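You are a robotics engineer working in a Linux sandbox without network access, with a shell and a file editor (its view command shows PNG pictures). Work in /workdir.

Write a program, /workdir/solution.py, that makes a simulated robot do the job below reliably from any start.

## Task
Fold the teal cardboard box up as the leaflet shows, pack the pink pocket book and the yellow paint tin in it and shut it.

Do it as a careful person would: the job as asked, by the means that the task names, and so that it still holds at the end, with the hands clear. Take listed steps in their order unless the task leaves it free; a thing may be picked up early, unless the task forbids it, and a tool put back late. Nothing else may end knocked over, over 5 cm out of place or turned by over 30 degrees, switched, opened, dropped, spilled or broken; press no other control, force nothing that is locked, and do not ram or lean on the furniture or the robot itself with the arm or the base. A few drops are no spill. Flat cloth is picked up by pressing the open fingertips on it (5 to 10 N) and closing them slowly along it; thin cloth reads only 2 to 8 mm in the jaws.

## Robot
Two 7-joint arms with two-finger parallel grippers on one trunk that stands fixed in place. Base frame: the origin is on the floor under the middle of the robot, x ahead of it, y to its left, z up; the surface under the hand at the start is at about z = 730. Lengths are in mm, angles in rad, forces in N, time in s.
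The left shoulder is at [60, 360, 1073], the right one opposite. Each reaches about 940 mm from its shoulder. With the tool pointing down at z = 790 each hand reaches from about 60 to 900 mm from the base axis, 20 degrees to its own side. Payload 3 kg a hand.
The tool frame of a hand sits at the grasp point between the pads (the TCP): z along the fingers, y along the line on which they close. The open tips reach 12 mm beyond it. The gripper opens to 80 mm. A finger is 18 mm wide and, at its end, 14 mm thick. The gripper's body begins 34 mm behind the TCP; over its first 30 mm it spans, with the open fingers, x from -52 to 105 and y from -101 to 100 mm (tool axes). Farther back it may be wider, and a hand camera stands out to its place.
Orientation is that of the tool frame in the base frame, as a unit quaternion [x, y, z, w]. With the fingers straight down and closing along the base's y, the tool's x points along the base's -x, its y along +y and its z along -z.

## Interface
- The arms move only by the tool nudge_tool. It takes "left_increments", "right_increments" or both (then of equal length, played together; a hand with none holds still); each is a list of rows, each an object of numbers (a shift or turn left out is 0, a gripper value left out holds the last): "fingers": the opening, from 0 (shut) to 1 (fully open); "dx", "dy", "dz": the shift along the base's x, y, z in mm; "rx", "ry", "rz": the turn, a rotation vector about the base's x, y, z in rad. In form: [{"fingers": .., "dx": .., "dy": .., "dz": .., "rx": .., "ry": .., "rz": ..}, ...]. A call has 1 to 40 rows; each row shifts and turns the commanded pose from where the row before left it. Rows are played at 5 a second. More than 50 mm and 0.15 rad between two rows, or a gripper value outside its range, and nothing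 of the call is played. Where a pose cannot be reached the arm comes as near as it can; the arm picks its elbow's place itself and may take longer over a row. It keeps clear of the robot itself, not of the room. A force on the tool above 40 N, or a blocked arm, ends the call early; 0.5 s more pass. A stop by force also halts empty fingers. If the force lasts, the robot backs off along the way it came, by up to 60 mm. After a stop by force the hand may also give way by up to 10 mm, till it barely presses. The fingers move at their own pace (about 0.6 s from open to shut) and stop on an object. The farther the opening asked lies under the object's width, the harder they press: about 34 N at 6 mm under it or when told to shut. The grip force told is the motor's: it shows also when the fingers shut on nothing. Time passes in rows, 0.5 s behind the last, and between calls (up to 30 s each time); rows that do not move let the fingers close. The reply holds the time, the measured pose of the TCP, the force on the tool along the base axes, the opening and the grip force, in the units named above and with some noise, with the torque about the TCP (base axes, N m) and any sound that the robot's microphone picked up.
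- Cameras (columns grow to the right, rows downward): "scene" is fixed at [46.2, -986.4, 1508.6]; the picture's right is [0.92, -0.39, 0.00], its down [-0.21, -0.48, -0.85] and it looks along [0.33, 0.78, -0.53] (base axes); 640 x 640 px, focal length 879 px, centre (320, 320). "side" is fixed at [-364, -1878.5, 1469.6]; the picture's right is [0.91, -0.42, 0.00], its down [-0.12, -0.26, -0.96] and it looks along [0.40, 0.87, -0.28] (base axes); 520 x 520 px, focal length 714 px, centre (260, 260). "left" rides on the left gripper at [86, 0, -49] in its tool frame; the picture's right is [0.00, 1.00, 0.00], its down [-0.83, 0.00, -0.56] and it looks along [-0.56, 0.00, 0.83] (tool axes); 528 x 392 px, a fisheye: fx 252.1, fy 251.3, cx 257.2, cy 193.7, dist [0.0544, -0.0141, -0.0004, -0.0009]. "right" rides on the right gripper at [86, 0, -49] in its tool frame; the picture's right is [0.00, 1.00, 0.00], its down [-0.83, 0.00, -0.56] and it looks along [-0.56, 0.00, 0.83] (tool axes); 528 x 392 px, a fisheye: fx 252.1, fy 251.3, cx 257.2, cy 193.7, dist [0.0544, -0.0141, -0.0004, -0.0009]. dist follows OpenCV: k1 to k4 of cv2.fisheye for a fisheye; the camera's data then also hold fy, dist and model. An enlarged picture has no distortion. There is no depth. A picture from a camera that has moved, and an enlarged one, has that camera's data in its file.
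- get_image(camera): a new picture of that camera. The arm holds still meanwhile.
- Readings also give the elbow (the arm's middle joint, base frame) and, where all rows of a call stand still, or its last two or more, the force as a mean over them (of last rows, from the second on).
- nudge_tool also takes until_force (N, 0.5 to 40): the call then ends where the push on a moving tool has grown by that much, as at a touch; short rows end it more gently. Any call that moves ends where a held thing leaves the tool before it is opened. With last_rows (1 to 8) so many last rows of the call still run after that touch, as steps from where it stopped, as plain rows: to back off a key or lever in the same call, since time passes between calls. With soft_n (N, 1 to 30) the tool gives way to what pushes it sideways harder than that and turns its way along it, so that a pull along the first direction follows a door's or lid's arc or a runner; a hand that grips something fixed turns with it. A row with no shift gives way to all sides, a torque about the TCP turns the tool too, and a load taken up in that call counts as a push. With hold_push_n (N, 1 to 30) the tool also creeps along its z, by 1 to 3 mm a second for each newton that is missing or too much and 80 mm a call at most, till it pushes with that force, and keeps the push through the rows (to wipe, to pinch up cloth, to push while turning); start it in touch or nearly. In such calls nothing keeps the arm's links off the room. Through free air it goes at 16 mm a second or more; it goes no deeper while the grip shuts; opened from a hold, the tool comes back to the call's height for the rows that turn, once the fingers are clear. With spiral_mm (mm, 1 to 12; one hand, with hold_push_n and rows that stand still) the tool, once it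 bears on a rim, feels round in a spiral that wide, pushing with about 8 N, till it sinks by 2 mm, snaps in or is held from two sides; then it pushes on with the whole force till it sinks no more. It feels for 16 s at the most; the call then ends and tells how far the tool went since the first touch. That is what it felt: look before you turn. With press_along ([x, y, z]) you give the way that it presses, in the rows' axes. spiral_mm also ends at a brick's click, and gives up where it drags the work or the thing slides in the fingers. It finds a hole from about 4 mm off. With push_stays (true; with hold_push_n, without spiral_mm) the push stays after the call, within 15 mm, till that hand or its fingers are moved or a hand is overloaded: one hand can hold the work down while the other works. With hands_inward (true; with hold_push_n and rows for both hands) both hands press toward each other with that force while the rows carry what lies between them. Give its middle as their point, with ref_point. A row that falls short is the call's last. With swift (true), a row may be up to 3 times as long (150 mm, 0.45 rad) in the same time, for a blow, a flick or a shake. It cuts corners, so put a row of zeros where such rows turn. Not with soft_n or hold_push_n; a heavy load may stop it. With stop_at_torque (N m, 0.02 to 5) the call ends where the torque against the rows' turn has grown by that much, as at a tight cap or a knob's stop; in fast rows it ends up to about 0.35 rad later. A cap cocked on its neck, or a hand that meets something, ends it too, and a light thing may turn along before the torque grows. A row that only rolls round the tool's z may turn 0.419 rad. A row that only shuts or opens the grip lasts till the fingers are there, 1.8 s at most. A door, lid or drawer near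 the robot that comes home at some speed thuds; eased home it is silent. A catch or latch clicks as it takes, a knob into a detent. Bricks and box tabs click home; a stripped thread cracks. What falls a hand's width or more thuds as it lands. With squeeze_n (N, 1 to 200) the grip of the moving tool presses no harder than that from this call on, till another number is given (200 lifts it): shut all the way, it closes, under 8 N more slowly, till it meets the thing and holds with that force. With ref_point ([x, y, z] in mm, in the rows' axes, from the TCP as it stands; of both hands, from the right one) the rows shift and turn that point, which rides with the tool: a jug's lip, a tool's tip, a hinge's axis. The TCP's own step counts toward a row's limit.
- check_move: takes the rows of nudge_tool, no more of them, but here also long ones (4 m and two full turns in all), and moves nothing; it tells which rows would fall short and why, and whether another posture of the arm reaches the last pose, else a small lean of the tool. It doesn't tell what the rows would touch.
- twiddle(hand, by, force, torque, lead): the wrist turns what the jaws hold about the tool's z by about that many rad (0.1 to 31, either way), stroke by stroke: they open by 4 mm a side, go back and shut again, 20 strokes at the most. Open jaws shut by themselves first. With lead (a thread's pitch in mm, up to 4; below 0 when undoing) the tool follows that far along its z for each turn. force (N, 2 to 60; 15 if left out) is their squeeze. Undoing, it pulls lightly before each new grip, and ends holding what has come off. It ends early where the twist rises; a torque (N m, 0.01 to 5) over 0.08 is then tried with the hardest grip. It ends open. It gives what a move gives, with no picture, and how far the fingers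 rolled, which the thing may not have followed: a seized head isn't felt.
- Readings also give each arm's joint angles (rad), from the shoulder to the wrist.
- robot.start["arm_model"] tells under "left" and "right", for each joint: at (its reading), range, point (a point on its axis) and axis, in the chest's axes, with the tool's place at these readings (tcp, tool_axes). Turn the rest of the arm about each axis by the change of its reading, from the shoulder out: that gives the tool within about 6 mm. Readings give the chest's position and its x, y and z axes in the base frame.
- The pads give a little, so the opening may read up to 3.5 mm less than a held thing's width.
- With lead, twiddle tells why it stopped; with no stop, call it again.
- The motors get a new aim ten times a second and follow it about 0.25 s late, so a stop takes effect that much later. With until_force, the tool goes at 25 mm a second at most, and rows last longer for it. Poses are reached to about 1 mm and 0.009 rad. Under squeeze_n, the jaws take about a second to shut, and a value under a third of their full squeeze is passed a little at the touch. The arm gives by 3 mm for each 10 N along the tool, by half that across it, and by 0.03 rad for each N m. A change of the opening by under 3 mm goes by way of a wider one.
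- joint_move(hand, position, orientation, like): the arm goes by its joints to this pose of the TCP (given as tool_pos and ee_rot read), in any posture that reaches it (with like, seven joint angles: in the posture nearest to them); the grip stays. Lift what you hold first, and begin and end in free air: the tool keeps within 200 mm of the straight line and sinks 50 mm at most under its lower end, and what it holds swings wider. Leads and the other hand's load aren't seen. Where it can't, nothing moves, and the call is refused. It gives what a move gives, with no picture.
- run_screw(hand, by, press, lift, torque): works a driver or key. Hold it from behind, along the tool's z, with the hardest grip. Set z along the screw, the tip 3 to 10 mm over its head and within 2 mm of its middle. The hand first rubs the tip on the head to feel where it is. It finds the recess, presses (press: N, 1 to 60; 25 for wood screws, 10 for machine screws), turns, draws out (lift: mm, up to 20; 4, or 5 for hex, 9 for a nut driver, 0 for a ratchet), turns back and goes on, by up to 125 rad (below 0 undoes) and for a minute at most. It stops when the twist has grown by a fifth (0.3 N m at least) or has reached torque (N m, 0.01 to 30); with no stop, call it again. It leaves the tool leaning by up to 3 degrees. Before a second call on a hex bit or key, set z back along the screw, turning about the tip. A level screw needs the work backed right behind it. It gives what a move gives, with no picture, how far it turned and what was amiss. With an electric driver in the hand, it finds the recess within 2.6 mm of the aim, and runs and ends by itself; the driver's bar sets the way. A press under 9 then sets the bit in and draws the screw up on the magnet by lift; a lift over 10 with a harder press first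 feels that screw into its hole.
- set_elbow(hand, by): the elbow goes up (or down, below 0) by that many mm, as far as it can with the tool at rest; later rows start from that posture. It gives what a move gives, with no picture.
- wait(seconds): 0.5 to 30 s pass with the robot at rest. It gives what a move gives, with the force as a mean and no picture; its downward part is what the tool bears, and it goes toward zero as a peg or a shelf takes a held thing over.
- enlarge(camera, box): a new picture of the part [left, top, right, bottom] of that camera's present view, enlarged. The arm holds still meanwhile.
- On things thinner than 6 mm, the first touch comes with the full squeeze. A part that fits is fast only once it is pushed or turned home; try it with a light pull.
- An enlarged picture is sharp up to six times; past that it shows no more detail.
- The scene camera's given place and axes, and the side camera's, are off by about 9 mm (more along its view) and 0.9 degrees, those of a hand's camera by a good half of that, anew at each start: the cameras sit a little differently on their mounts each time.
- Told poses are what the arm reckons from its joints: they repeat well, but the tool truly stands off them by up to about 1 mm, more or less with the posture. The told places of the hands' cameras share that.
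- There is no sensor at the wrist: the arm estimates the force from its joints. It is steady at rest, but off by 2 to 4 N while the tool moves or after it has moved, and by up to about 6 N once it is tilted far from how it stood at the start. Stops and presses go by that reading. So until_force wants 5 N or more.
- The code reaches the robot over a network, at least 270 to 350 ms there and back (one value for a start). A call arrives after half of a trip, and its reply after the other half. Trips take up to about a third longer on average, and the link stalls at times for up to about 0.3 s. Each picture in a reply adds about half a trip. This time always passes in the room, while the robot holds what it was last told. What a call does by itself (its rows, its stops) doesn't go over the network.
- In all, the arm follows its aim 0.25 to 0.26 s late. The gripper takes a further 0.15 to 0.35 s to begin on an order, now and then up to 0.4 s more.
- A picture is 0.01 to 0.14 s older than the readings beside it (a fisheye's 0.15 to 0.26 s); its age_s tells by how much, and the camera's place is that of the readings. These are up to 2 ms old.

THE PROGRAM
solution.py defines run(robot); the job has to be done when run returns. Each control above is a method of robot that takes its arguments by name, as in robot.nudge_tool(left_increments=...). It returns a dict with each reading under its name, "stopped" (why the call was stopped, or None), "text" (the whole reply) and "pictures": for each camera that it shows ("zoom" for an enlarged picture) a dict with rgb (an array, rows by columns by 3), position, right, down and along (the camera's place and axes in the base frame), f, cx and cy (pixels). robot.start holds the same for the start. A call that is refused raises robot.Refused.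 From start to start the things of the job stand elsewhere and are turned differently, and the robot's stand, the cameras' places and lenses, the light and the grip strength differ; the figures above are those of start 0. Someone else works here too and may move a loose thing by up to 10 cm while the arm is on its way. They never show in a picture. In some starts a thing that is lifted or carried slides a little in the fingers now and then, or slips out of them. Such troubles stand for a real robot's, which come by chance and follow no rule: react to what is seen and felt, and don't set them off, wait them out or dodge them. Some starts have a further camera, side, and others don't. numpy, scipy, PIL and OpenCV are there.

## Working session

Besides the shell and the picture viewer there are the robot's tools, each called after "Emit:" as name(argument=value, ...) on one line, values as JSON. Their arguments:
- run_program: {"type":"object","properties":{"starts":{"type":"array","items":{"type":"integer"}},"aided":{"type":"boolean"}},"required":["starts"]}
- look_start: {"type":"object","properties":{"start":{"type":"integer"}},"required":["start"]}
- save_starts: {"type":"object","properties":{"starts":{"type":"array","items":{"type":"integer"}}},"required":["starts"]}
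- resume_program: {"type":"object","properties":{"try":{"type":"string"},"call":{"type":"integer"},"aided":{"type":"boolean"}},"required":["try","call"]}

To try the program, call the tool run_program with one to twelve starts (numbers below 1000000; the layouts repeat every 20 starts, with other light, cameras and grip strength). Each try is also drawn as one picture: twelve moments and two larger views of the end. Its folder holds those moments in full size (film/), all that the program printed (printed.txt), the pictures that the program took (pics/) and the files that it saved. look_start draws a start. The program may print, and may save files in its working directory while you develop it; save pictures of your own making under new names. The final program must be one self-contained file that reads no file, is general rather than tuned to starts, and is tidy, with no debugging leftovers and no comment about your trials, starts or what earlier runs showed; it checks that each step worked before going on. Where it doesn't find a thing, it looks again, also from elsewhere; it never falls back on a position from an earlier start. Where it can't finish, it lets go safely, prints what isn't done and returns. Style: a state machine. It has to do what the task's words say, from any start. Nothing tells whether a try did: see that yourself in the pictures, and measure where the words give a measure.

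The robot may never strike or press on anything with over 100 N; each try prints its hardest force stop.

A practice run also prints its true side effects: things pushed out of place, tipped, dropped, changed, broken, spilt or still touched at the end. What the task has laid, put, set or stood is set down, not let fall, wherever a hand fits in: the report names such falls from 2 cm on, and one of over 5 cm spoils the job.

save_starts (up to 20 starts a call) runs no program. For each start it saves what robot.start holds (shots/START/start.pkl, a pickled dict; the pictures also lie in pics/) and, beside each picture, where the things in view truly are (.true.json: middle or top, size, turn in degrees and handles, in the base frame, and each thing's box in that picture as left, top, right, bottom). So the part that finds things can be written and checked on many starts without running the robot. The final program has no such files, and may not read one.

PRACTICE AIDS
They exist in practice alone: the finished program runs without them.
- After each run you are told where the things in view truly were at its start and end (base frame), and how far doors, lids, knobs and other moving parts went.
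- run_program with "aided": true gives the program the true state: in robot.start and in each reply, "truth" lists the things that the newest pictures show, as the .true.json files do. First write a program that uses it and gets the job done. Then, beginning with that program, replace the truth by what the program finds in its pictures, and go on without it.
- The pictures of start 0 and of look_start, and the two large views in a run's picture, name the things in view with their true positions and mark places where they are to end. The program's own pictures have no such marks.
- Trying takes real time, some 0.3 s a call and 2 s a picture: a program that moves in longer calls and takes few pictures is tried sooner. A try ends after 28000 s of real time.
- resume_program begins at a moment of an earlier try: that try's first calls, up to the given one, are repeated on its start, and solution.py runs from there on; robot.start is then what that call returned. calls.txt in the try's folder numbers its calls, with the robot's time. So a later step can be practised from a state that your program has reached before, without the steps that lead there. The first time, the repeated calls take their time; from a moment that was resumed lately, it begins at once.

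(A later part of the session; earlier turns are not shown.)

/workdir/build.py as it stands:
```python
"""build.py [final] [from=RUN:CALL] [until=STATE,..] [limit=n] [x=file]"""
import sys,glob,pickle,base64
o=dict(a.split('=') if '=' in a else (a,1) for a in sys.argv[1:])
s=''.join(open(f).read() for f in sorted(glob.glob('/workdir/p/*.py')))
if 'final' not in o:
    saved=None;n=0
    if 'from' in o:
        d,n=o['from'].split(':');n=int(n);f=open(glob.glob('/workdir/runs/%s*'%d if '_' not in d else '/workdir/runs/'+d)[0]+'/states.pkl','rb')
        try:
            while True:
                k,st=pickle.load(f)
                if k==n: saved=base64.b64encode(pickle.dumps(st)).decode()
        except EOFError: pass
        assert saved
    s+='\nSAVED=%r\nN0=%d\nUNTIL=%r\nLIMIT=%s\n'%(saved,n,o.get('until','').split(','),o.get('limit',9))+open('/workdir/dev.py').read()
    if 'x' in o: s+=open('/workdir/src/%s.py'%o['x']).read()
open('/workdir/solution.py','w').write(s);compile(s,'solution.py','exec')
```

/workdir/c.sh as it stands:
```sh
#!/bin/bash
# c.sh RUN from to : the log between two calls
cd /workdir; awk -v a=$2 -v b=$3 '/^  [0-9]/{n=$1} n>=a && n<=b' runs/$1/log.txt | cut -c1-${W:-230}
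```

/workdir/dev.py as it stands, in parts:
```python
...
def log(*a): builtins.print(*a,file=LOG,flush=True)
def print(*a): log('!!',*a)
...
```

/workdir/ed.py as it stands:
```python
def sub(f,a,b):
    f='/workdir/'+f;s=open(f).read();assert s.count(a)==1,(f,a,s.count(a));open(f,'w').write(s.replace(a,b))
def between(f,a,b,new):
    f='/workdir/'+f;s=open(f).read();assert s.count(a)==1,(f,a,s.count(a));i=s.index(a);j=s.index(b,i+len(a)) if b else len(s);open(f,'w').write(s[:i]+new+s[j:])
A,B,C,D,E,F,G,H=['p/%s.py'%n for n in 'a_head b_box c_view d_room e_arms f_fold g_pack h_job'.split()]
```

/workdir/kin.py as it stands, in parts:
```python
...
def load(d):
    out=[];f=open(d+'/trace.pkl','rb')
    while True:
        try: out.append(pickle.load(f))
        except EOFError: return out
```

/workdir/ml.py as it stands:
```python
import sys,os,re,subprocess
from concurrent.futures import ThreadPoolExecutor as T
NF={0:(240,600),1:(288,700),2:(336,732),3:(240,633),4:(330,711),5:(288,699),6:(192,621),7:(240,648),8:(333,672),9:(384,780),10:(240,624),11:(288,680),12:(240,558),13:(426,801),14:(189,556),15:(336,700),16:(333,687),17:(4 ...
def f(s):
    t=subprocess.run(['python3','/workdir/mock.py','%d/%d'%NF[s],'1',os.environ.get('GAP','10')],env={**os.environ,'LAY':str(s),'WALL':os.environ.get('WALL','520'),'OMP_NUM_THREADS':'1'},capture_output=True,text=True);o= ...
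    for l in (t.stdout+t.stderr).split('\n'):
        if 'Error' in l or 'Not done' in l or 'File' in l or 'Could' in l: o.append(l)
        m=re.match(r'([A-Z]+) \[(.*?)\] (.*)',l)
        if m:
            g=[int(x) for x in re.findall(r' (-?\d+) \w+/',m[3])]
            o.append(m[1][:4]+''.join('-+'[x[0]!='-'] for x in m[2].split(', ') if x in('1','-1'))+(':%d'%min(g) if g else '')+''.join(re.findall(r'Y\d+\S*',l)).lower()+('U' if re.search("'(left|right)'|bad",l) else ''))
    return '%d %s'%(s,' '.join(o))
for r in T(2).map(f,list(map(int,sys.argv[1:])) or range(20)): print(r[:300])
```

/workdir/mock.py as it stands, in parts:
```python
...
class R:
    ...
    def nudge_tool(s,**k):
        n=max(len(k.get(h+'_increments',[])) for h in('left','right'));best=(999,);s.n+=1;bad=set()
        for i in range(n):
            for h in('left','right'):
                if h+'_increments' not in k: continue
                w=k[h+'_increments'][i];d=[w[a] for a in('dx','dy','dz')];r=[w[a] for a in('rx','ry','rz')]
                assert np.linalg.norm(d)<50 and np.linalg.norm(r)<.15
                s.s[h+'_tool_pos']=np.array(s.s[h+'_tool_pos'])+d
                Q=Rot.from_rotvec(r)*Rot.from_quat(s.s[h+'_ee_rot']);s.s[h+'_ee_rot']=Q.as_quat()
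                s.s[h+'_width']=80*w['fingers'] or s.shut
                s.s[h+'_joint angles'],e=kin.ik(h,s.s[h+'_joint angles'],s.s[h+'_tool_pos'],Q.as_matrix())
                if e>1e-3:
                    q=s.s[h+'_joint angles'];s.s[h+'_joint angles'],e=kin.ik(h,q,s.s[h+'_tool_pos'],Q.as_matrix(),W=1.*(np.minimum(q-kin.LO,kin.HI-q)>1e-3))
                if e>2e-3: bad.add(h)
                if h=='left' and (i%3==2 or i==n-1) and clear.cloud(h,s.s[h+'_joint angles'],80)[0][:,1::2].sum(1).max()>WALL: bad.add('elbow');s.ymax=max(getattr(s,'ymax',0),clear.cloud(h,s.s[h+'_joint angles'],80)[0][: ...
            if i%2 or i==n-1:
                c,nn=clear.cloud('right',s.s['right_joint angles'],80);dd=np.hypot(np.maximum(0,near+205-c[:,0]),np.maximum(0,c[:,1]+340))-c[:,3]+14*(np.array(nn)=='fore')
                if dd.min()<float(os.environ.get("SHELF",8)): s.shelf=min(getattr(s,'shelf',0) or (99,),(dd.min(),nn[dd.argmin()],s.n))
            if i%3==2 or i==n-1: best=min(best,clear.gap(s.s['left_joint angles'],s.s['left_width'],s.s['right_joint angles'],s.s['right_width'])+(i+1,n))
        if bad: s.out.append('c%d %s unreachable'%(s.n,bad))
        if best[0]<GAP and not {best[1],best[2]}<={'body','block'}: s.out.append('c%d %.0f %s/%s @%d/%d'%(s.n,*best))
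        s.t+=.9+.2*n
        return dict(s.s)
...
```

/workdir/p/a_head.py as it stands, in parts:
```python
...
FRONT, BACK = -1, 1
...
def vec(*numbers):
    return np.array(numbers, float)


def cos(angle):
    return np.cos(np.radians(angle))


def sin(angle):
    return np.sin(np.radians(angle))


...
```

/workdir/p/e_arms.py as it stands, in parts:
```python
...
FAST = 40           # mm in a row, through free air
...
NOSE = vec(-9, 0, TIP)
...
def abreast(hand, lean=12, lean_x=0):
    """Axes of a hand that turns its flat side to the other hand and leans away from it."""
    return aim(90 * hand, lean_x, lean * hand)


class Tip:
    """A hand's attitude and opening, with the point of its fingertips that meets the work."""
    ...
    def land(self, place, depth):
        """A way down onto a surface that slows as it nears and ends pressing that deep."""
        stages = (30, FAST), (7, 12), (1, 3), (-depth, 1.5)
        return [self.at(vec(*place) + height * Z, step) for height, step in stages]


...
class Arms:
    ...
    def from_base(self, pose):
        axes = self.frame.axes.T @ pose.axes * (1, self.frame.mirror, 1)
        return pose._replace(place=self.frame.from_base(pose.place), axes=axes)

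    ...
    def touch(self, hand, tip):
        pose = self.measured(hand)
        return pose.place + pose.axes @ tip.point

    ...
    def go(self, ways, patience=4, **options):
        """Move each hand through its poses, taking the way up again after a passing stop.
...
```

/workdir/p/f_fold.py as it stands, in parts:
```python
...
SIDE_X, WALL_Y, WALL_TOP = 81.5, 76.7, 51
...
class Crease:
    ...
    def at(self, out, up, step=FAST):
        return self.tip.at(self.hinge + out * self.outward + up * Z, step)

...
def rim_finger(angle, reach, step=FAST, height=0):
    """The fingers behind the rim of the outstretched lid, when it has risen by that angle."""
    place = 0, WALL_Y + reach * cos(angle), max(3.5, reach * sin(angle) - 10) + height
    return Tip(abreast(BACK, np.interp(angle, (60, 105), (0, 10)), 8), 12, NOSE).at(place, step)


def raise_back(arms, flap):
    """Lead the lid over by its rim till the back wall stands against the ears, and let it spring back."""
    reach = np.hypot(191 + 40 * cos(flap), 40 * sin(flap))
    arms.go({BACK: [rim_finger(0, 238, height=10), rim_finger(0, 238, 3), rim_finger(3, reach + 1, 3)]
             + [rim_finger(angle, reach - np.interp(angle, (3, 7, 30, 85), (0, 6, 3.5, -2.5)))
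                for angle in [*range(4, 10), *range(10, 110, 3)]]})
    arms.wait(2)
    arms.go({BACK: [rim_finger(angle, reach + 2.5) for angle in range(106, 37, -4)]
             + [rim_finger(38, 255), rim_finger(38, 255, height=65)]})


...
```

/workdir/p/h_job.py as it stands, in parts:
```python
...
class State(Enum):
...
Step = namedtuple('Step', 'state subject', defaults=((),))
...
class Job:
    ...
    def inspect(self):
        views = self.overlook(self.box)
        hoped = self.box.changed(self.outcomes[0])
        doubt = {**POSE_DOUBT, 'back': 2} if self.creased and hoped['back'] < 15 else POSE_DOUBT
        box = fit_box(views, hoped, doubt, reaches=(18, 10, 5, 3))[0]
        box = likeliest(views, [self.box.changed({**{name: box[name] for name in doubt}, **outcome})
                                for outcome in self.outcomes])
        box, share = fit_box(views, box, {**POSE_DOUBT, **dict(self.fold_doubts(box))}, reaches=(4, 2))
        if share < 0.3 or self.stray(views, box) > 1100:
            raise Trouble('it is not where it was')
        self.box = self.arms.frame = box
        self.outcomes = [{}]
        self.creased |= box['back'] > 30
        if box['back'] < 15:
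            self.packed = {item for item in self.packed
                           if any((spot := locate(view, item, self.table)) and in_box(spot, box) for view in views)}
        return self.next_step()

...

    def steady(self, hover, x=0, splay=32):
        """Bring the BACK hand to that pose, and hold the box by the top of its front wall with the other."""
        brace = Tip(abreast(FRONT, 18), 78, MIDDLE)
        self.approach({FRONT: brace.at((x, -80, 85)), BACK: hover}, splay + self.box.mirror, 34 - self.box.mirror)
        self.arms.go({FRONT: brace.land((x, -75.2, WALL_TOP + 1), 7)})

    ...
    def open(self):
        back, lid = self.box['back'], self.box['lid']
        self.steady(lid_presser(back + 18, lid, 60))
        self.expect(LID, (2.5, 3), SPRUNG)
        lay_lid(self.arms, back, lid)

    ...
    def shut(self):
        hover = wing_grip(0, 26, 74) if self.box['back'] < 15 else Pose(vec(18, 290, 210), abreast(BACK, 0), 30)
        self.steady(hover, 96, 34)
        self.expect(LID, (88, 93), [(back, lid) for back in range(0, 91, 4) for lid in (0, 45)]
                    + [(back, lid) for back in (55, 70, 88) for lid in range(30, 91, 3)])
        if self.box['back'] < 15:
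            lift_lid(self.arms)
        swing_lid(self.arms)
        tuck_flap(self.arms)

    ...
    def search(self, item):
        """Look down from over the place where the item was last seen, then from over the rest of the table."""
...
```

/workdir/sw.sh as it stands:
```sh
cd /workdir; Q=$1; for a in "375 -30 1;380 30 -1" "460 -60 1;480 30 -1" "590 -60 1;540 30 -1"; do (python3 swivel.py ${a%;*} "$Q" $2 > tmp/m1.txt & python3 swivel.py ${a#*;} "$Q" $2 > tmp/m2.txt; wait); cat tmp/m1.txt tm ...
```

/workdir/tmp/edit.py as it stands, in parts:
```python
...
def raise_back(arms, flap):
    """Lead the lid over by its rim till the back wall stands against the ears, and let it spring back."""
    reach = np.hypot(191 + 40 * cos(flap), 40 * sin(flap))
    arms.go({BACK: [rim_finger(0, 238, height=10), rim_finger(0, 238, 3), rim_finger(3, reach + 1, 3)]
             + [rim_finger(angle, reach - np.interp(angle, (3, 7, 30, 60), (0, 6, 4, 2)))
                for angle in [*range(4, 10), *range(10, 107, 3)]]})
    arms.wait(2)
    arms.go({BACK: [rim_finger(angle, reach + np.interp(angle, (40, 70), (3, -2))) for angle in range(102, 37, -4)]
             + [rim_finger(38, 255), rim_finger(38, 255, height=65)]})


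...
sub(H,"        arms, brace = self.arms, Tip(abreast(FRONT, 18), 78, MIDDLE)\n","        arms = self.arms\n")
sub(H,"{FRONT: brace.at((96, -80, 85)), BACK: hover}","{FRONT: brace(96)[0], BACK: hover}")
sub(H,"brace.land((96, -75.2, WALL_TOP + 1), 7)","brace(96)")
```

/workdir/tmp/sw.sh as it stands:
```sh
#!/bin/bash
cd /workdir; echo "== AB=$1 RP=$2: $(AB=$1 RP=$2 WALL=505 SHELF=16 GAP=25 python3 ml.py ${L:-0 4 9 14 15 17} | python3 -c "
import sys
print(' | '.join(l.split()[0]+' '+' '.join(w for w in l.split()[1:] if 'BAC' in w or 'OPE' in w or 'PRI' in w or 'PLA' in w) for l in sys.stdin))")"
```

```bash
cd /workdir && cut -c1-200 runs/089*/log.txt | sed -E 's/ f\[[^|]*w(78|79|80) b/ b/' | grep -v "  fit"
```

```text
== 206 t=484 BACK 
  207 b[2 325 75] e[-0.1 1.5 -0.3] F[0 1 0] w12 | x=477 y=53 ya=180 fr=89 to=88 in=91 fl=21 sF=89 eFf=90 eFb=86 sN=89 eNf=90
  210 f[-1 -78 63] e[-1.3 1. 6.4] F[-4 -2 18] w80 | z=1 eNb=84
  211 b[2 120 231] e[0. 1.5 0.8] F[0 3 1] w12 | x=478 li=29 fl=26 ti=2 z=3 eNb=86
  212 b[2 14 219] e[0.7 1.8 0. ] F[-1 2 2] w12 | ya=-180 ba=83 ti=1 z=2
  213 f[0 -79 63] e[-0.3 -0. 6.2] F[-3 -2 18] w80 | li=28
  214 b[3 289 224] e[0.8 1.9 -0.1] F[-1 2 -1] w12 | ba=37 li=12 fl=21 ti=0 z=1 eNb=85
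== 214 t=511 INSPECT 
  215 b[475 131 80] e[-1.9 -0.3 0. ] F[1 0 -1] w80 | z=0
  216 b[488 149 210] e[-2.4 -1.1 -0.2] F[0 0 1] w80 |
  217 b[489 150 210] e[-1.3 -0.2 -0.4] F[0 0 -1] w80 |
   seen fr=89.5 to=88.0 in=91.0 ba=39.5(+2.8) li=8.9(-2.9) fl=20.5 sN=89.0 eNf=89.5 eNb=85.9 sF=89.0 eFf=89.5 eFb=86.6 x=478.0 y=52.3(-1.3) ya=-179.9 elb 324.0 -322.0
== 219 t=518 OPEN 
  220 JM left [0. -0. 0.4 2.5 0. 0.7 -1.1] dq 0.23 t523 |
  221 JM right [-0.6 -0. 1.1 2.5 0. 0.7 -1.1] dq 0.90 t526 |
  222 b[0 156 234] e[-0.2 -0.1 -0. ] F[-2 0 -1] w50 |
  225 f[0 -79 63] e[0.3 0.3 6.4] F[-6 -2 16] w79 |
  226 b[0 138 22] e[-0.5 0.6 0.1] F[1 2 0] w50 | ba=2.7 li=7.5
  227 b[0 138 15] e[0.1 0.5 4.2] F[-2 2 11] w50 | ba=-0.2 li=0.2 z=1
  228 b[0 138 15] e[0.2 0.4 4.2] F[-2 2 11] w50 |
== 228 t=554 INSPECT 
  229 f[478 -85 80] e[-0.2 0.4 0.3] F[0 0 0] w50 b[478 132 80] e[-0.4 0.2 0. ] F[0 0 0] w80 | ba=2.3 li=3.5 z=0
  230 b[491 150 209] e[0.6 -0.4 -0.6] F[0 2 2] w80 |
   seen fr=89.5 to=88.0 in=91.0 ba=2.3 li=3.5 fl=20.8 sN=89.0 eNf=89.5 eNb=85.9 sF=89.0 eFf=89.5 eFb=86.6 x=478.4 y=52.3(-1.0) ya=-180.0 elb 324.0 -323.0
== 232 t=559 PLACE [-1, 154]
halted
```

```bash
cd /workdir && python3 - <<'EOF'
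import glob,kin,re
for d in sorted(glob.glob('runs/08[1238]*')):
    L=open(d+'/log.txt').read();m=re.search(r'== (\d+) t=\d+ SHUT',L)
    if not m: continue
    o=[]
    for n,k,r in kin.load(d):
        if r['n']>int(m[1]) and n=='nudge_tool':
            T={t['name'][19:]:t.get('now') for t in r.get('truth',[])}
            if (T.get('back wall') or 0)>8 or (T.get('lid') or 0)>8: o.append('%s/%s'%tuple(None if T.get(x) is None else round(T[x]) for x in('back wall','lid')))
    print(d[-7:],*o[:3],end=' | ')
EOF
```

```text
start22 14/-1 90/26 90/50 | start23 14/-1 90/27 90/51 | start26 14/-1 90/25 90/48 | start34 14/-1 90/26 90/49 | start35 14/-1 90/26 90/51 | start38 14/-1 90/26 90/51 | start40 15/-1 90/27 90/52 | start41 14/-1 90/27 90/51 | start44 14/-1 90/26 90/50 | start45 13/-1 90/26 90/51 | start47 14/-1 90/26 90/51 | start49 13/-1 90/26 90/50 | start53 14/-1 90/27 90/51 | start60 14/-1 90/27 90/52 | start63 14/-1 90/26 90/51 | start66 14/-1 90/27 90/53 | start67 14/-1 90/27 90/51 | start68 13/-1 90/26 90/50 | start70 14/-1 90/27 90/52 | start71 13/-1 90/27 90/52 | start72 14/-1 90/27 90/51 | start74 14/-1 90/27 90/51 | start76 14/-1 90/27 90/51 | start77 13/-1 90/26 90/51 | start79 14/-1 90/27 90/52 | start94 10/5 90/26 90/51 | start95 9/7 90/26 90/51 | 
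```

```bash
cd /workdir && python3 - <<'EOF'
from ed import *
sub(H,"def steady(self, hover, x=0, splay=32):","def steady(self, hover, splay=32):")
sub(H,"brace.at((x,","brace.at((96,");sub(H,"brace.land((x,","brace.land((96,")
sub(H,"self.steady(hover, 96, 34)","self.steady(hover, 34)")
EOF
cat > src/b4.py <<'EOF'


def experiment(job):
    arms=job.arms
    def tipf(angle): return Tip(abreast(BACK,np.interp(angle,(0,30,70,105),(3,10,10,24)),8),12,NOSE)
    def rim_finger(angle, reach, step=FAST, height=0):
        return tipf(angle).at((0, WALL_Y + reach * cos(angle), max(3, reach * sin(angle) - 10) + height), step)
    job.steady(rim_finger(0, 238, height=60))
    reach=229
    arms.go({BACK: [rim_finger(0, 238, height=10), rim_finger(0, 238, 3), rim_finger(3, reach + 1, 3)]})
    A=[*range(4, 10), *range(10, 110, 3)]
    for i in range(0,len(A),4):
        arms.go({BACK:[rim_finger(a,reach-np.interp(a,(3,6,30,90),(0,8,4,-2.5))) for a in A[i:i+4]]})
        T=arms.robot.T['teal cardboard box lid flap'];p,c=(job.box.from_base(vec(*T[k])) for k in('pivot','centre'))
        t=arms.robot.tb;a=t['back']+t['lid']+t['flap']+t['tilt']
        log('      a',A[i:i+4][-1],'rim-tip',(p+40*vec(0,cos(a),sin(a))-arms.touch(BACK,tipf(A[i:i+4][-1])))[1:],*['%s %.1f'%(k,t[k]) for k in('back','lid','flap','tilt')])
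EOF
python3 build.py from=088_start95:206 x=b4
```

```text
(no output)
```

Emit:
resume_program(try="088_start95", call=206, aided=true)

```text
start 95: the program ran to its end; ended at 512 s after 15 calls; force stops 0; side effects: bx roll is still touched; bx flap is still touched; picture: runs/090_start95/film.png
truly, at the start (base frame, mm): teal cardboard box middle [454.0, 91.0, 731.0], turned -168.0 degrees; pink pocket book middle [503.0, 390.0, 740.0], turned -37.0 degrees; teal cardboard box inside top [455.0, 89.0, 733.0], turned -168.0 degrees; yellow paint tin middle [690.0, 389.0, 739.0], turned -134.0 degrees; box leaflet middle [850.0, -8.0, 863.0], turned -107.0 degrees; teal cardboard box left back ear middle [579.0, 16.0, 731.0], turned to 0.0 degrees (shut 90.0, open 0.0); teal cardboard box left lid wing middle [590.0, -83.0, 731.0], turned to 0.0 degrees (shut 90.0, open 0.0); teal cardboard box left side middle [557.0, 114.0, 731.0], turned to -0.0 degrees (shut 90.0, open 0.0); teal cardboard box back wall middle [476.0, -8.0, 731.0], turned to -0.0 degrees (shut 90.0, open 0.0); teal cardboard box lid middle [496.0, -101.0, 731.0], turned to 0.0 degrees (shut 90.0, open 0.0); teal cardboard box left front ear middle [535.0, 214.0, 731.0], turned to -0.0 degrees (shut 90.0, open 0.0); teal cardboard box lid flap middle [516.0, -190.0, 731.0], turned to 0.0 degrees (shut 90.0, open 0.0); teal cardboard box inner wall middle [421.0, 242.0, 731.0], turned to 0.0 degrees (shut 90.0, open 0.0); teal cardboard box front wall middle [433.0, 189.0, 731.0], turned to -0.0 degrees (shut 90.0, open 0.0); teal cardboard box wall top middle [427.0, 216.0, 731.0], turned to -0.0 degrees (shut 90.0, open 0.0); teal cardboard box right back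 ear middle [373.0, -30.0, 731.0], turned to 0.0 degrees (shut 90.0, open 0.0)
truly, at the end (base frame, mm): teal cardboard box middle [478.0, 53.0, 733.0], turned -180.0 degrees; pink pocket book middle [503.0, 390.0, 740.0], turned -37.0 degrees; teal cardboard box inside top [478.0, 51.0, 734.0], turned -180.0 degrees; yellow paint tin middle [690.0, 389.0, 739.0], turned -134.0 degrees; teal cardboard box lid flap middle [478.0, 43.0, 929.0], turned to 24.4 degrees (shut 90.0, open 0.0); teal cardboard box left front ear middle [530.0, 127.0, 756.0], turned to 89.6 degrees (shut 90.0, open 0.0); teal cardboard box left side middle [560.0, 54.0, 757.0], turned to 89.2 degrees (shut 90.0, open 0.0); teal cardboard box wall top middle [477.0, 127.0, 780.0], turned to 88.3 degrees (shut 90.0, open 0.0); teal cardboard box front wall middle [477.0, 130.0, 756.0], turned to 89.4 degrees (shut 90.0, open 0.0); teal cardboard box inner wall middle [477.0, 123.0, 756.0], turned to 90.8 degrees (shut 90.0, open 0.0); teal cardboard box lid middle [478.0, 3.0, 849.0], turned to 19.7 degrees (shut 90.0, open 0.0); teal cardboard box left lid wing middle [573.0, 5.0, 851.0], turned to 0.2 degrees (shut 90.0, open 0.0); teal cardboard box right lid wing middle [383.0, 4.0, 851.0], turned to 0.4 degrees (shut 90.0, open 0.0); teal cardboard box right front ear middle [425.0, 126.0, 756.0], turned to 89.6 degrees (shut 90.0, open 0.0); teal cardboard box left back ear middle [533.0, -20.0, 758.0], turned to 90.0 degrees (shut 90.0, open 0.0); teal cardboard box back wall middle [478.0, -23.0, 758.0], turned to 90.5 degrees (shut 90.0, open 0.0)
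truly, parts that move: teal cardboard box left back ear turns from 90 (shut) to 0 (open) degrees: 0 at the start, 0 to 90 on the way, 90 at the end; teal cardboard box left lid wing turns from 90 (shut) to 0 (open) degrees: 0 at the start, 0 to 0.2 on the way, 0.2 at the end; teal cardboard box left side turns from 90 (shut) to 0 (open) degrees: -0 at the start, -0 to 89.2 on the way, 89.2 at the end; teal cardboard box back wall turns from 90 (shut) to 0 (open) degrees: -0 at the start, -0 to 90.5 on the way, 90.5 at the end; teal cardboard box lid turns from 90 (shut) to 0 (open) degrees: 0 at the start, 0 to 19.7 on the way, 19.7 at the end; teal cardboard box left front ear turns from 90 (shut) to 0 (open) degrees: -0 at the start, -0 to 90.8 on the way, 89.6 at the end; teal cardboard box lid flap turns from 90 (shut) to 0 (open) degrees: 0 at the start, 0 to 34.7 on the way, 24.4 at the end; teal cardboard box inner wall turns from 90 (shut) to 0 (open) degrees: 0 at the start, 0 to 90.8 on the way, 90.8 at the end
```

```bash
cd /workdir && grep -E "rim-tip|rror" runs/090*/log.txt; W=200 ./c.sh 088_start94 224 230 | sed -E 's/ f\[[^|]*w(78|79|80) b/ b/'
```

```text
      a 7 rim-tip [ 0.2 10.4] back -0.0 lid 1.0 flap 34.7 tilt 0.0
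      a 13 rim-tip [2.6 8.8] back -0.0 lid 4.8 flap 30.8 tilt 0.0
      a 25 rim-tip [5.8 5.6] back -0.0 lid 10.1 flap 28.0 tilt 1.0
      a 37 rim-tip [10.6  2.8] back -0.0 lid 14.7 flap 29.4 tilt 2.0
      a 49 rim-tip [16.7  0.9] back -0.0 lid 16.7 flap 29.4 tilt 2.0
      a 61 rim-tip [24.2  0. ] back -0.0 lid 17.4 flap 28.5 tilt 2.0
      a 73 rim-tip [31.4 -0.4] back -0.0 lid 17.3 flap 25.8 tilt 2.0
      a 85 rim-tip [-5.4  9.4] back 66.6 lid 17.0 flap 25.2 tilt 1.0
      a 97 rim-tip [-6.9  6.6] back 80.7 lid 16.0 flap 24.7 tilt 1.0
      a 109 rim-tip [-8.   4.6] back 90.5 lid 19.5 flap 24.4 tilt 1.0
  224 b[2 324 75] e[0.1 0.7 -0.5] F[-1 1 2] w12 | x=357
    fit 3 share 0.75 moved 1.7 (0.1s)
  227 f[97 -78 62] e[0.6 0.6 5.4] F[-3 -2 17] w80 | z=1
  228 b[1 120 225] e[-0.6 0.1 1. ] F[0 0 2] w12 | ba=60 li=22 fl=26 eFb=87 ti=1 z=2
  229 b[1 27 216] e[-0.2 -0.3 0.3] F[-1 -1 1] w12 | ba=88 eFb=89 ti=0 z=1
  230 f[97 -78 62] e[0.8 0.5 5.6] F[0 -2 15] w80 | li=20
```

```bash
cd /workdir && python3 - <<'EOF'
from ed import *
sub(F,"np.interp(angle, (60, 105), (0, 10)), 8), 12, NOSE)","np.interp(angle, (0, 30, 70, 105), (2, 10, 10, 24)), 8), 12, NOSE)")
sub(F,"np.interp(angle, (3, 7, 30, 85), (0, 6, 3.5, -2.5))","np.interp(angle, (3, 6, 30, 90), (0, 8, 4, -2))")
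sub(F,"range(10, 110, 3)","range(10, 107, 3)")
sub(F,"max(3.5, reach * sin(angle) - 10)","max(3, reach * sin(angle) - 10)")
sub(F,"rim_finger(angle, reach + 2.5) for angle in range(106, 37, -4)","rim_finger(angle, reach + 2) for angle in range(102, 37, -4)")
sub(H,"self.creased |= box['back'] > 30","self.creased |= box['back'] > 42 - 8 * self.attempts[Step(State.BACK)]")
EOF
L="0 1 2 3 4 5 6 7 8 9 10 11 12 13 14 15 16 17 18 19" tmp/sw.sh 54 0;  L="3 6 12 14 18" tmp/sw.sh 44 0;  L="3 6 12 14 18" tmp/sw.sh 32 0; LAY=3 SHELF=16 python3 mock.py 240/633 1 10
```

```text
== AB=54 RP=0: 0  | 1 BACKy514 | 2  | 3 PLAC-y0[15,fore,c2] BACKy0[2,cam,c1] | 4 BACKy512 | 5 BACKy514 | 6 BACKy0[14,fore,c2] | 7  | 8 BACKy515 | 9 OPENy505 | 10 BACKy580 | 11 BACKy514 | 12  | 13 BACKy514 | 14 BACKy0[13,fore,c2] | 15  | 16 BACKy513 | 17 BACKy513 | 18  | 19 
== AB=44 RP=0: 3 PLAC-y0[15,fore,c2] BACKy0[2,cam,c1] IBACy0[8,wrist,c1] | 6 BACKy0[15,fore,c2] PLAC-:16 | 12 PLAC-:19 | 14 BACKy0[14,fore,c2] PLAC-:12 | 18 
== AB=32 RP=0: 3 PLAC-y0[15,fore,c2] BACKy0[-4,wrist,c1] IBACy0[-4,wrist,c1] | 6 PLAC-:4 | 12 PLAC-:6 | 14 PLAC-:2 | 18 PLAC-:21
PLACE [-1, None] Y0[15,fore,c2]
BACK [] Y0[2,cam,c1]
SHUT [] Y0[12,cam,c5]
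The box is folded, packed and shut.
829 s 55 steps
```

```bash
cd /workdir && export L="0 1 2 3 4 5 6 7 8 9 10 11 12 13 14 15 16 17 18 19"; tmp/sw.sh 68 0; tmp/sw.sh 78 0; sed -i "s/^        s.t+=.9+.2\*n/        s.t+=.9+.2*n\n        if os.environ.get('Q'): s.out.append('c%d%s'%(s.n,np.round(s.s[os.environ['Q']+'_joint angles'][:4],2)))/" mock.py; for l in "240/624 10" "189/556 14"; do set -- $l; Q=left V=1 LAY=$2 WALL=510 python3 mock.py $1 1 10 | grep -E "^I?(BACK|OPEN|SHUT)"; done; python3 - <<'EOF'
import kin,numpy as np
for n,k,r in kin.load('/workdir/runs/088_start94'):
    if 220<r['n']<252 and n!='get_image': print(r['n'],n[:5],np.round(r['left_joint angles'][:4],2),np.round(r['right_joint angles'][:4],2))
EOF
sed -n 1,40p kin.py
```

```text
== AB=68 RP=0: 0 BACK:20 | 1 BACKy506 | 2  | 3 PLAC-y0[15,fore,c2] BACK:21y0[6,cam,c1] | 4  | 5 BACKy506 | 6 BACK:23y0[14,fore,c2] | 7  | 8 BACKy507 | 9 OPENy511 IOPEy508 | 10 BACKy604 | 11 BACKy506 | 12 BACK:24 | 13 BACKy508 | 14 BACK:22y590;y0[13,fore,c2] | 15  | 16 BACKy506 | 17 BACKy507 | 18  | 19 
== AB=78 RP=0: 0 BACK:16 | 1  | 2 BACK:24 | 3 PLAC-y0[15,fore,c2] BACK:18y0[11,cam,c1] | 4  | 5  | 6 BACK:19y617;y0[14,fore,c2] | 7  | 8  | 9 OPENy515 IOPEy512 | 10 BACKy600 | 11  | 12 BACK:19 | 13  | 14 BACK:18y612;y0[13,fore,c2] | 15 BACK:23 | 16  | 17  | 18 BACK:23 | 19 
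BACK [] r[-0.2  0.1  0.7  2.5 -0.1  0.6 -1. ]; l[-0.2  0.1  0.7  2.5 -0.1  0.6 -1. ]; c1[-0.4   0.16  0.59  2.78]; c2[-0.4   0.16  0.59  2.78]; c3[-0.56 -0.32  1.2   2.52]; c4[-0.59  0.16  1.39  2.45]; c5 {'elbow'} unreachable; c5[-2.1   0.45  2.33  2.75]; Y580
IBACK [] c1[-2.1   0.45  2.33  2.75]; c2[-1.89  0.    2.34  2.45]
OPEN [] r[ 0.3 -0.   0.2  2.5  0.   0.7 -1.1]; l[ 0.3 -0.   0.2  2.5  0.   0.7 -1.1]; c1[ 0.37 -0.22  0.28  2.62]; c2[ 0.37 -0.22  0.28  2.62]; c3[0.58 0.44 0.09 2.57]; c4[0.59 0.47 0.08 2.56]
IOPEN [] c1[0.57 0.25 0.11 2.61]; c2[ 0.44 -0.    0.01  2.45]
SHUT [] r[-0.2  0.1  0.7  2.5 -0.1  0.6 -1. ]; l[-0.4  0.1  0.8  2.5 -0.2  0.6 -1. ]; c1[-0.34  0.08  0.88  2.92]; c2[-0.34  0.08  0.88  2.92]; c3[0.03 0.29 0.35 2.83]; c4[ 0.02 -0.08  0.81  2.66]; c5[0.13 0.19 0.66 2.44]; c6[0.32 0.36 0.44 2.48]; c7[0.32 0.36 0.44 2.48]; c8[0.36 0.4  0.4  2.46]; c9[0.36 0.4  0.4  2.46]; c10[0.39 0.43 0.37 2.45]; c11[0.39 0.43 0.37 2.45]; c12[0.41 0.45 0.35 2.44]; c13[0.41 0.45 0.35 2.44]; c14[0.12 0.22 0.6  2.58]; c15[0.12 0.22 0.6  2.58]
ISHUT [] c1[-0.07 -0.    0.52  2.45]
BACK [] r[-0.2  0.1  0.7  2.5 -0.1  0.6 -1. ]; l[-0.2  0.1  0.7  2.5 -0.1  0.6 -1. ]; c1[-0.38  0.07  0.64  2.9 ]; c2[-0.38  0.07  0.64  2.9 ]; c3[-0.49 -0.55  1.18  2.6 ]; c4[-0.64 -0.37  1.47  2.47]; c5[-0.56 -0.7   0.91  2.81]
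IBACK [] c1[-0.56 -0.7   0.91  2.81]; c2[-1.12 -0.4   1.58  2.42]
OPEN [] r[ 0.3 -0.   0.2  2.5  0.   0.7 -1.1]; l[ 0.3 -0.   0.2  2.5  0.   0.7 -1.1]; c1[ 0.42 -0.32  0.3   2.71]; c2[ 0.42 -0.32  0.3   2.71]; c3[0.68 0.4  0.08 2.66]; c4[0.68 0.44 0.08 2.65]
IOPEN [] c1[0.71 0.19 0.05 2.71]; c2[ 0.57 -0.   -0.12  2.45]
SHUT [] r[-0.2  0.1  0.7  2.5 -0.1  0.6 -1. ]; l[-0.4  0.1  0.8  2.5 -0.2  0.6 -1. ]; c1[-0.28 -0.02  1.04  3.02]; c2[-0.28 -0.02  1.04  3.02]; c3[0.31 0.24 0.15 2.94]; c4[ 0.21 -0.17  0.72  2.75]; c5[0.45 0.1  0.42 2.53]; c6[0.57 0.28 0.3  2.58]; c7[0.57 0.28 0.3  2.58]; c8[0.59 0.33 0.28 2.55]; c9[0.59 0.33 0.28 2.55]; c10[0.61 0.36 0.27 2.54]; c11[0.61 0.36 0.27 2.54]; c12[0.62 0.39 0.26 2.53]; c13[0.62 0.39 0.26 2.53]; c14[0.41 0.13 0.41 2.68]; c15[0.41 0.13 0.41 2.68]
ISHUT [] c1[ 0.24 -0.    0.21  2.45]
222 joint [-0.71  0.21  1.13  2.46] [-0.28  0.11  0.72  2.47]
223 joint [-0.23  0.11  0.67  2.47] [-0.28  0.11  0.72  2.47]
224 nudge [-0.34  0.06  0.6   2.91] [-0.41  0.34  0.85  2.63]
227 nudge [-0.34  0.06  0.6   2.91] [-0.27  0.45  0.7   2.59]
228 nudge [-0.03 -0.29  0.75  2.64] [-0.27  0.45  0.7   2.59]
229 nudge [ 0.05 -0.06  0.81  2.52] [-0.27  0.45  0.7   2.59]
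230 wait [ 0.05 -0.06  0.81  2.53] [-0.27  0.45  0.7   2.59]
231 nudge [-0.21 -0.53  0.62  2.82] [-0.27  0.45  0.7   2.59]
232 nudge [-0.21 -0.53  0.62  2.81] [-0.33  0.39  0.76  2.61]
233 nudge [-0.37 -0.01  0.83  2.45] [-0.26 -0.    0.71  2.45]
236 joint [-0.37 -0.01  0.83  2.45] [-0.26 -0.    0.71  2.45]
237 joint [-0.37 -0.01  0.83  2.45] [-0.26 -0.    0.71  2.45]
238 nudge [-0.05 -0.44  0.78  2.72] [-0.34  0.32  0.8   2.62]
241 nudge [-0.05 -0.44  0.78  2.72] [-0.22  0.44  0.68  2.58]
242 nudge [0.3  0.37 0.02 2.84] [-0.22  0.44  0.68  2.58]
243 nudge [0.52 0.43 0.12 2.66] [-0.22  0.44  0.68  2.58]
244 wait [0.52 0.43 0.12 2.66] [-0.22  0.44  0.68  2.58]
245 nudge [0.24 0.21 0.43 2.72] [-0.28  0.38  0.74  2.6 ]
246 nudge [-0.   -0.    0.46  2.45] [-0.14 -0.    0.6   2.45]
249 joint [-0.   -0.    0.46  2.45] [-0.14 -0.    0.6   2.45]
250 joint [-0.   -0.    0.46  2.45] [-0.14 -0.    0.6   2.45]
251 nudge [0.1  0.05 0.53 2.9 ] [0.36 0.29 0.45 2.51]
import numpy as np,pickle
from scipy.spatial.transform import Rotation as Rot
np.set_printoptions(precision=2,suppress=True,linewidth=200)
A=[0,0,0,82.5,-82.5,0,88];D=[333,0,316,0,384,0,0];AL=np.array([0,-1,1,1,-1,1,1])*np.pi/2
LO=np.array([-2.862,-1.728,-2.862,.105,-2.862,-.576,-3.648]);HI=np.array([2.862,1.728,2.862,3.037,2.862,3.124,2.077])
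def std(h,q):
    s=1 if h=='right' else -1
    return np.array([s*q[0],q[1],s*q[2],-q[3],s*q[4],np.pi-q[5],s*q[6]])
def frames(h,q):
    T=np.eye(4);T[:3,3]=(60,-360 if h=='right' else 360,740);out=[]
    for a,d,al,t in zip(A,D,AL,std(h,q)):
        ca,sa,c,s=np.cos(al),np.sin(al),np.cos(t),np.sin(t)
        T=T@np.array([[c,-s,0,a],[s*ca,c*ca,-sa,-d*sa],[s*sa,c*sa,ca,d*ca],[0,0,0,1]]);out.append(T)
    out.append(T@np.array([[-1,0,0,0],[0,-1,0,0],[0,0,1,207],[0,0,0,1.]]))
    return out
def ik(h,q,p,R,it=30,W=np.ones(7)):
    q=np.array(q,float);s=1 if h=='right' else -1;sg=np.array([s,1,s,-1,s,-1,s])
    for _ in range(it):
        F=frames(h,q);T=F[-1]
        e=np.r_[(p-T[:3,3])/1000,Rot.from_matrix(R@T[:3,:3].T).as_rotvec()]
        if np.abs(e).max()<1e-4:break
        J=np.array([np.r_[np.cross(f[:3,2],T[:3,3]-f[:3,3])/1000,f[:3,2]] for f in F[:7]]).T*sg*W
        q=np.clip(q+W*(J.T@np.linalg.solve(J@J.T+1e-5*np.eye(6),e)),LO,HI)
    return q,np.abs(e).max()
def load(d):
    out=[];f=open(d+'/trace.pkl','rb')
    while True:
        try: out.append(pickle.load(f))
        except EOFError: return out
```

```bash
cd /workdir && python3 - <<'EOF'
from ed import *
sub(H,"def steady(self, hover, splay=32):","def steady(self, hover, splays=eval(__import__('os').environ.get('RP','26,32'))):")
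sub(H,"splay + self.box.mirror, 34 - self.box.mirror)","*splays[::self.box.mirror])")
sub(H,"self.steady(hover, 34)","self.steady(hover, (35, 33))")
EOF
export L="0 1 2 3 4 5 6 7 8 9 10 11 12 13 14 15 16 17 18 19"; tmp/sw.sh 60 26,32; tmp/sw.sh 60 22,32;  for l in "240/624 10" "189/556 14" "288/700 1"; do set -- $l; RP=26,32 Q=left V=1 LAY=$2 WALL=510 python3 mock.py $1 1 10 | grep -E "^I?(BACK|OPEN)"; done
```

```text
== AB=60 RP=26,32: 0 BACK:23 | 1  | 2  | 3 PLAC-y0[15,fore,c2] BACK:24y0[3,cam,c1] | 4  | 5  | 6 BACK:18 | 7  | 8  | 9 OPENy518 IOPEy515 | 10  | 11  | 12 BACK:18 | 13  | 14 BACK:17 | 15  | 16  | 17  | 18 BACK:22 | 19 OPENy509 IOPEy506
== AB=60 RP=22,32: 0 BACK:23 | 1  | 2  | 3 PLAC-y0[15,fore,c2] BACK:24y0[3,cam,c1] | 4  | 5  | 6 BACK:18y505 | 7  | 8  | 9 OPENy518 IOPEy515 | 10  | 11  | 12 BACK:18 | 13  | 14 BACK:17y506 | 15  | 16  | 17  | 18 BACK:22 | 19 OPENy509 IOPEy506
BACK [] r[-0.2  0.1  0.6  2.5 -0.1  0.6 -1. ]; l[ 0.3  0.1  0.1  2.5 -0.   0.6 -1.1]; c1[0.19 0.13 0.06 2.78]; c2[0.19 0.13 0.06 2.78]; c3[ 0.21 -0.14  0.44  2.55]; c4[0.29 0.04 0.51 2.43]; c5[ 0.04 -0.33  0.25  2.74]
IBACK [] c1[ 0.04 -0.33  0.25  2.74]; c2[ 0.02 -0.    0.44  2.45]
OPEN [] r[ 0.3 -0.   0.2  2.5  0.   0.7 -1.1]; l[ 0.2 -0.   0.2  2.5  0.   0.7 -1.1]; c1[ 0.34 -0.22  0.32  2.61]; c2[ 0.34 -0.22  0.32  2.61]; c3[0.57 0.44 0.1  2.57]; c4[0.57 0.47 0.09 2.56]
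IOPEN [] c1[0.53 0.25 0.14 2.62]; c2[ 0.39 -0.    0.06  2.45]
BACK [] r[-0.2  0.1  0.6  2.5 -0.1  0.6 -1. ]; l[ 0.3  0.1  0.1  2.5 -0.   0.6 -1.1]; c1[0.23 0.06 0.08 2.9 ]; c2[0.23 0.06 0.08 2.9 ]; c3[ 0.22 -0.25  0.5   2.65]; c4[ 0.31 -0.05  0.56  2.52]; c5[ 0.05 -0.48  0.29  2.85]
IBACK [] c1[ 0.05 -0.48  0.29  2.85]; c2[-0.06 -0.    0.51  2.45]
OPEN [] r[ 0.3 -0.   0.2  2.5  0.   0.7 -1.1]; l[ 0.2 -0.   0.2  2.5  0.   0.7 -1.1]; c1[ 0.39 -0.33  0.34  2.71]; c2[ 0.39 -0.33  0.34  2.71]; c3[0.67 0.4  0.09 2.66]; c4[0.67 0.44 0.09 2.65]
IOPEN [] c1[0.67 0.19 0.08 2.72]; c2[ 0.52 -0.   -0.07  2.45]
BACK [] r[-0.2  0.1  0.6  2.5 -0.1  0.6 -1. ]; l[ 0.3  0.1  0.1  2.5 -0.   0.6 -1.1]; c1[0.16 0.23 0.05 2.6 ]; c2[0.16 0.23 0.05 2.6 ]; c3[0.2  0.   0.37 2.4 ]; c4[0.27 0.15 0.44 2.28]; c5[ 0.04 -0.16  0.2   2.57]
IBACK [] c1[ 0.04 -0.16  0.2   2.57]; c2[ 0.1  -0.    0.36  2.45]
OPEN [] r[ 0.3 -0.   0.2  2.5  0.   0.7 -1.1]; l[ 0.2 -0.   0.2  2.5  0.   0.7 -1.1]; c1[ 0.29 -0.08  0.28  2.47]; c2[ 0.29 -0.08  0.28  2.47]; c3[0.47 0.5  0.11 2.42]; c4[0.47 0.53 0.11 2.41]
IOPEN [] c1[0.43 0.33 0.16 2.46]; c2[ 0.33 -0.    0.13  2.45]
```

```bash
cd /workdir && python3 - <<'EOF'
from ed import *
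sub(H,"splays=eval(__import__('os').environ.get('RP','26,32'))):","splays=(26, 31)):")
sub(F,"place = 0, WALL_Y + reach * cos(angle), max(3,","place = -10, WALL_Y + reach * cos(angle), max(3,")
EOF
export L="0 1 2 3 4 5 6 7 8 9 10 11 12 13 14 15 16 17 18 19"; tmp/sw.sh 54 0; python3 build.py limit=3; cat > bk.py <<'EOF'
import glob,kin,re,sys
for d in sorted(glob.glob('runs/%s*'%sys.argv[1])):
    L=open(d+'/log.txt').read();o=[]
    for m in re.finditer(r'== (\d+) t=\d+ BACK',L):
        r=next((r for n,k,r in kin.load(d) if r['n']>int(m[1]) and n=='wait'),{})
        T={t['name'][19:]:t.get('now') for t in r.get('truth',[])};o.append('%s/%s'%(T.get('back wall'),T.get('lid')))
    print(d[-3:],*o,end=' | ')
EOF
```

```text
== AB=54 RP=0: 0  | 1  | 2  | 3 PLAC-y0[15,fore,c2] BACKy0[10,cam,c1] | 4  | 5  | 6 BACK:13 | 7 BACK:22 | 8  | 9 OPENy505 | 10 BACK:21 | 11  | 12 BACK:13 | 13  | 14 BACK:12 | 15  | 16  | 17  | 18 BACK:16 | 19 
```

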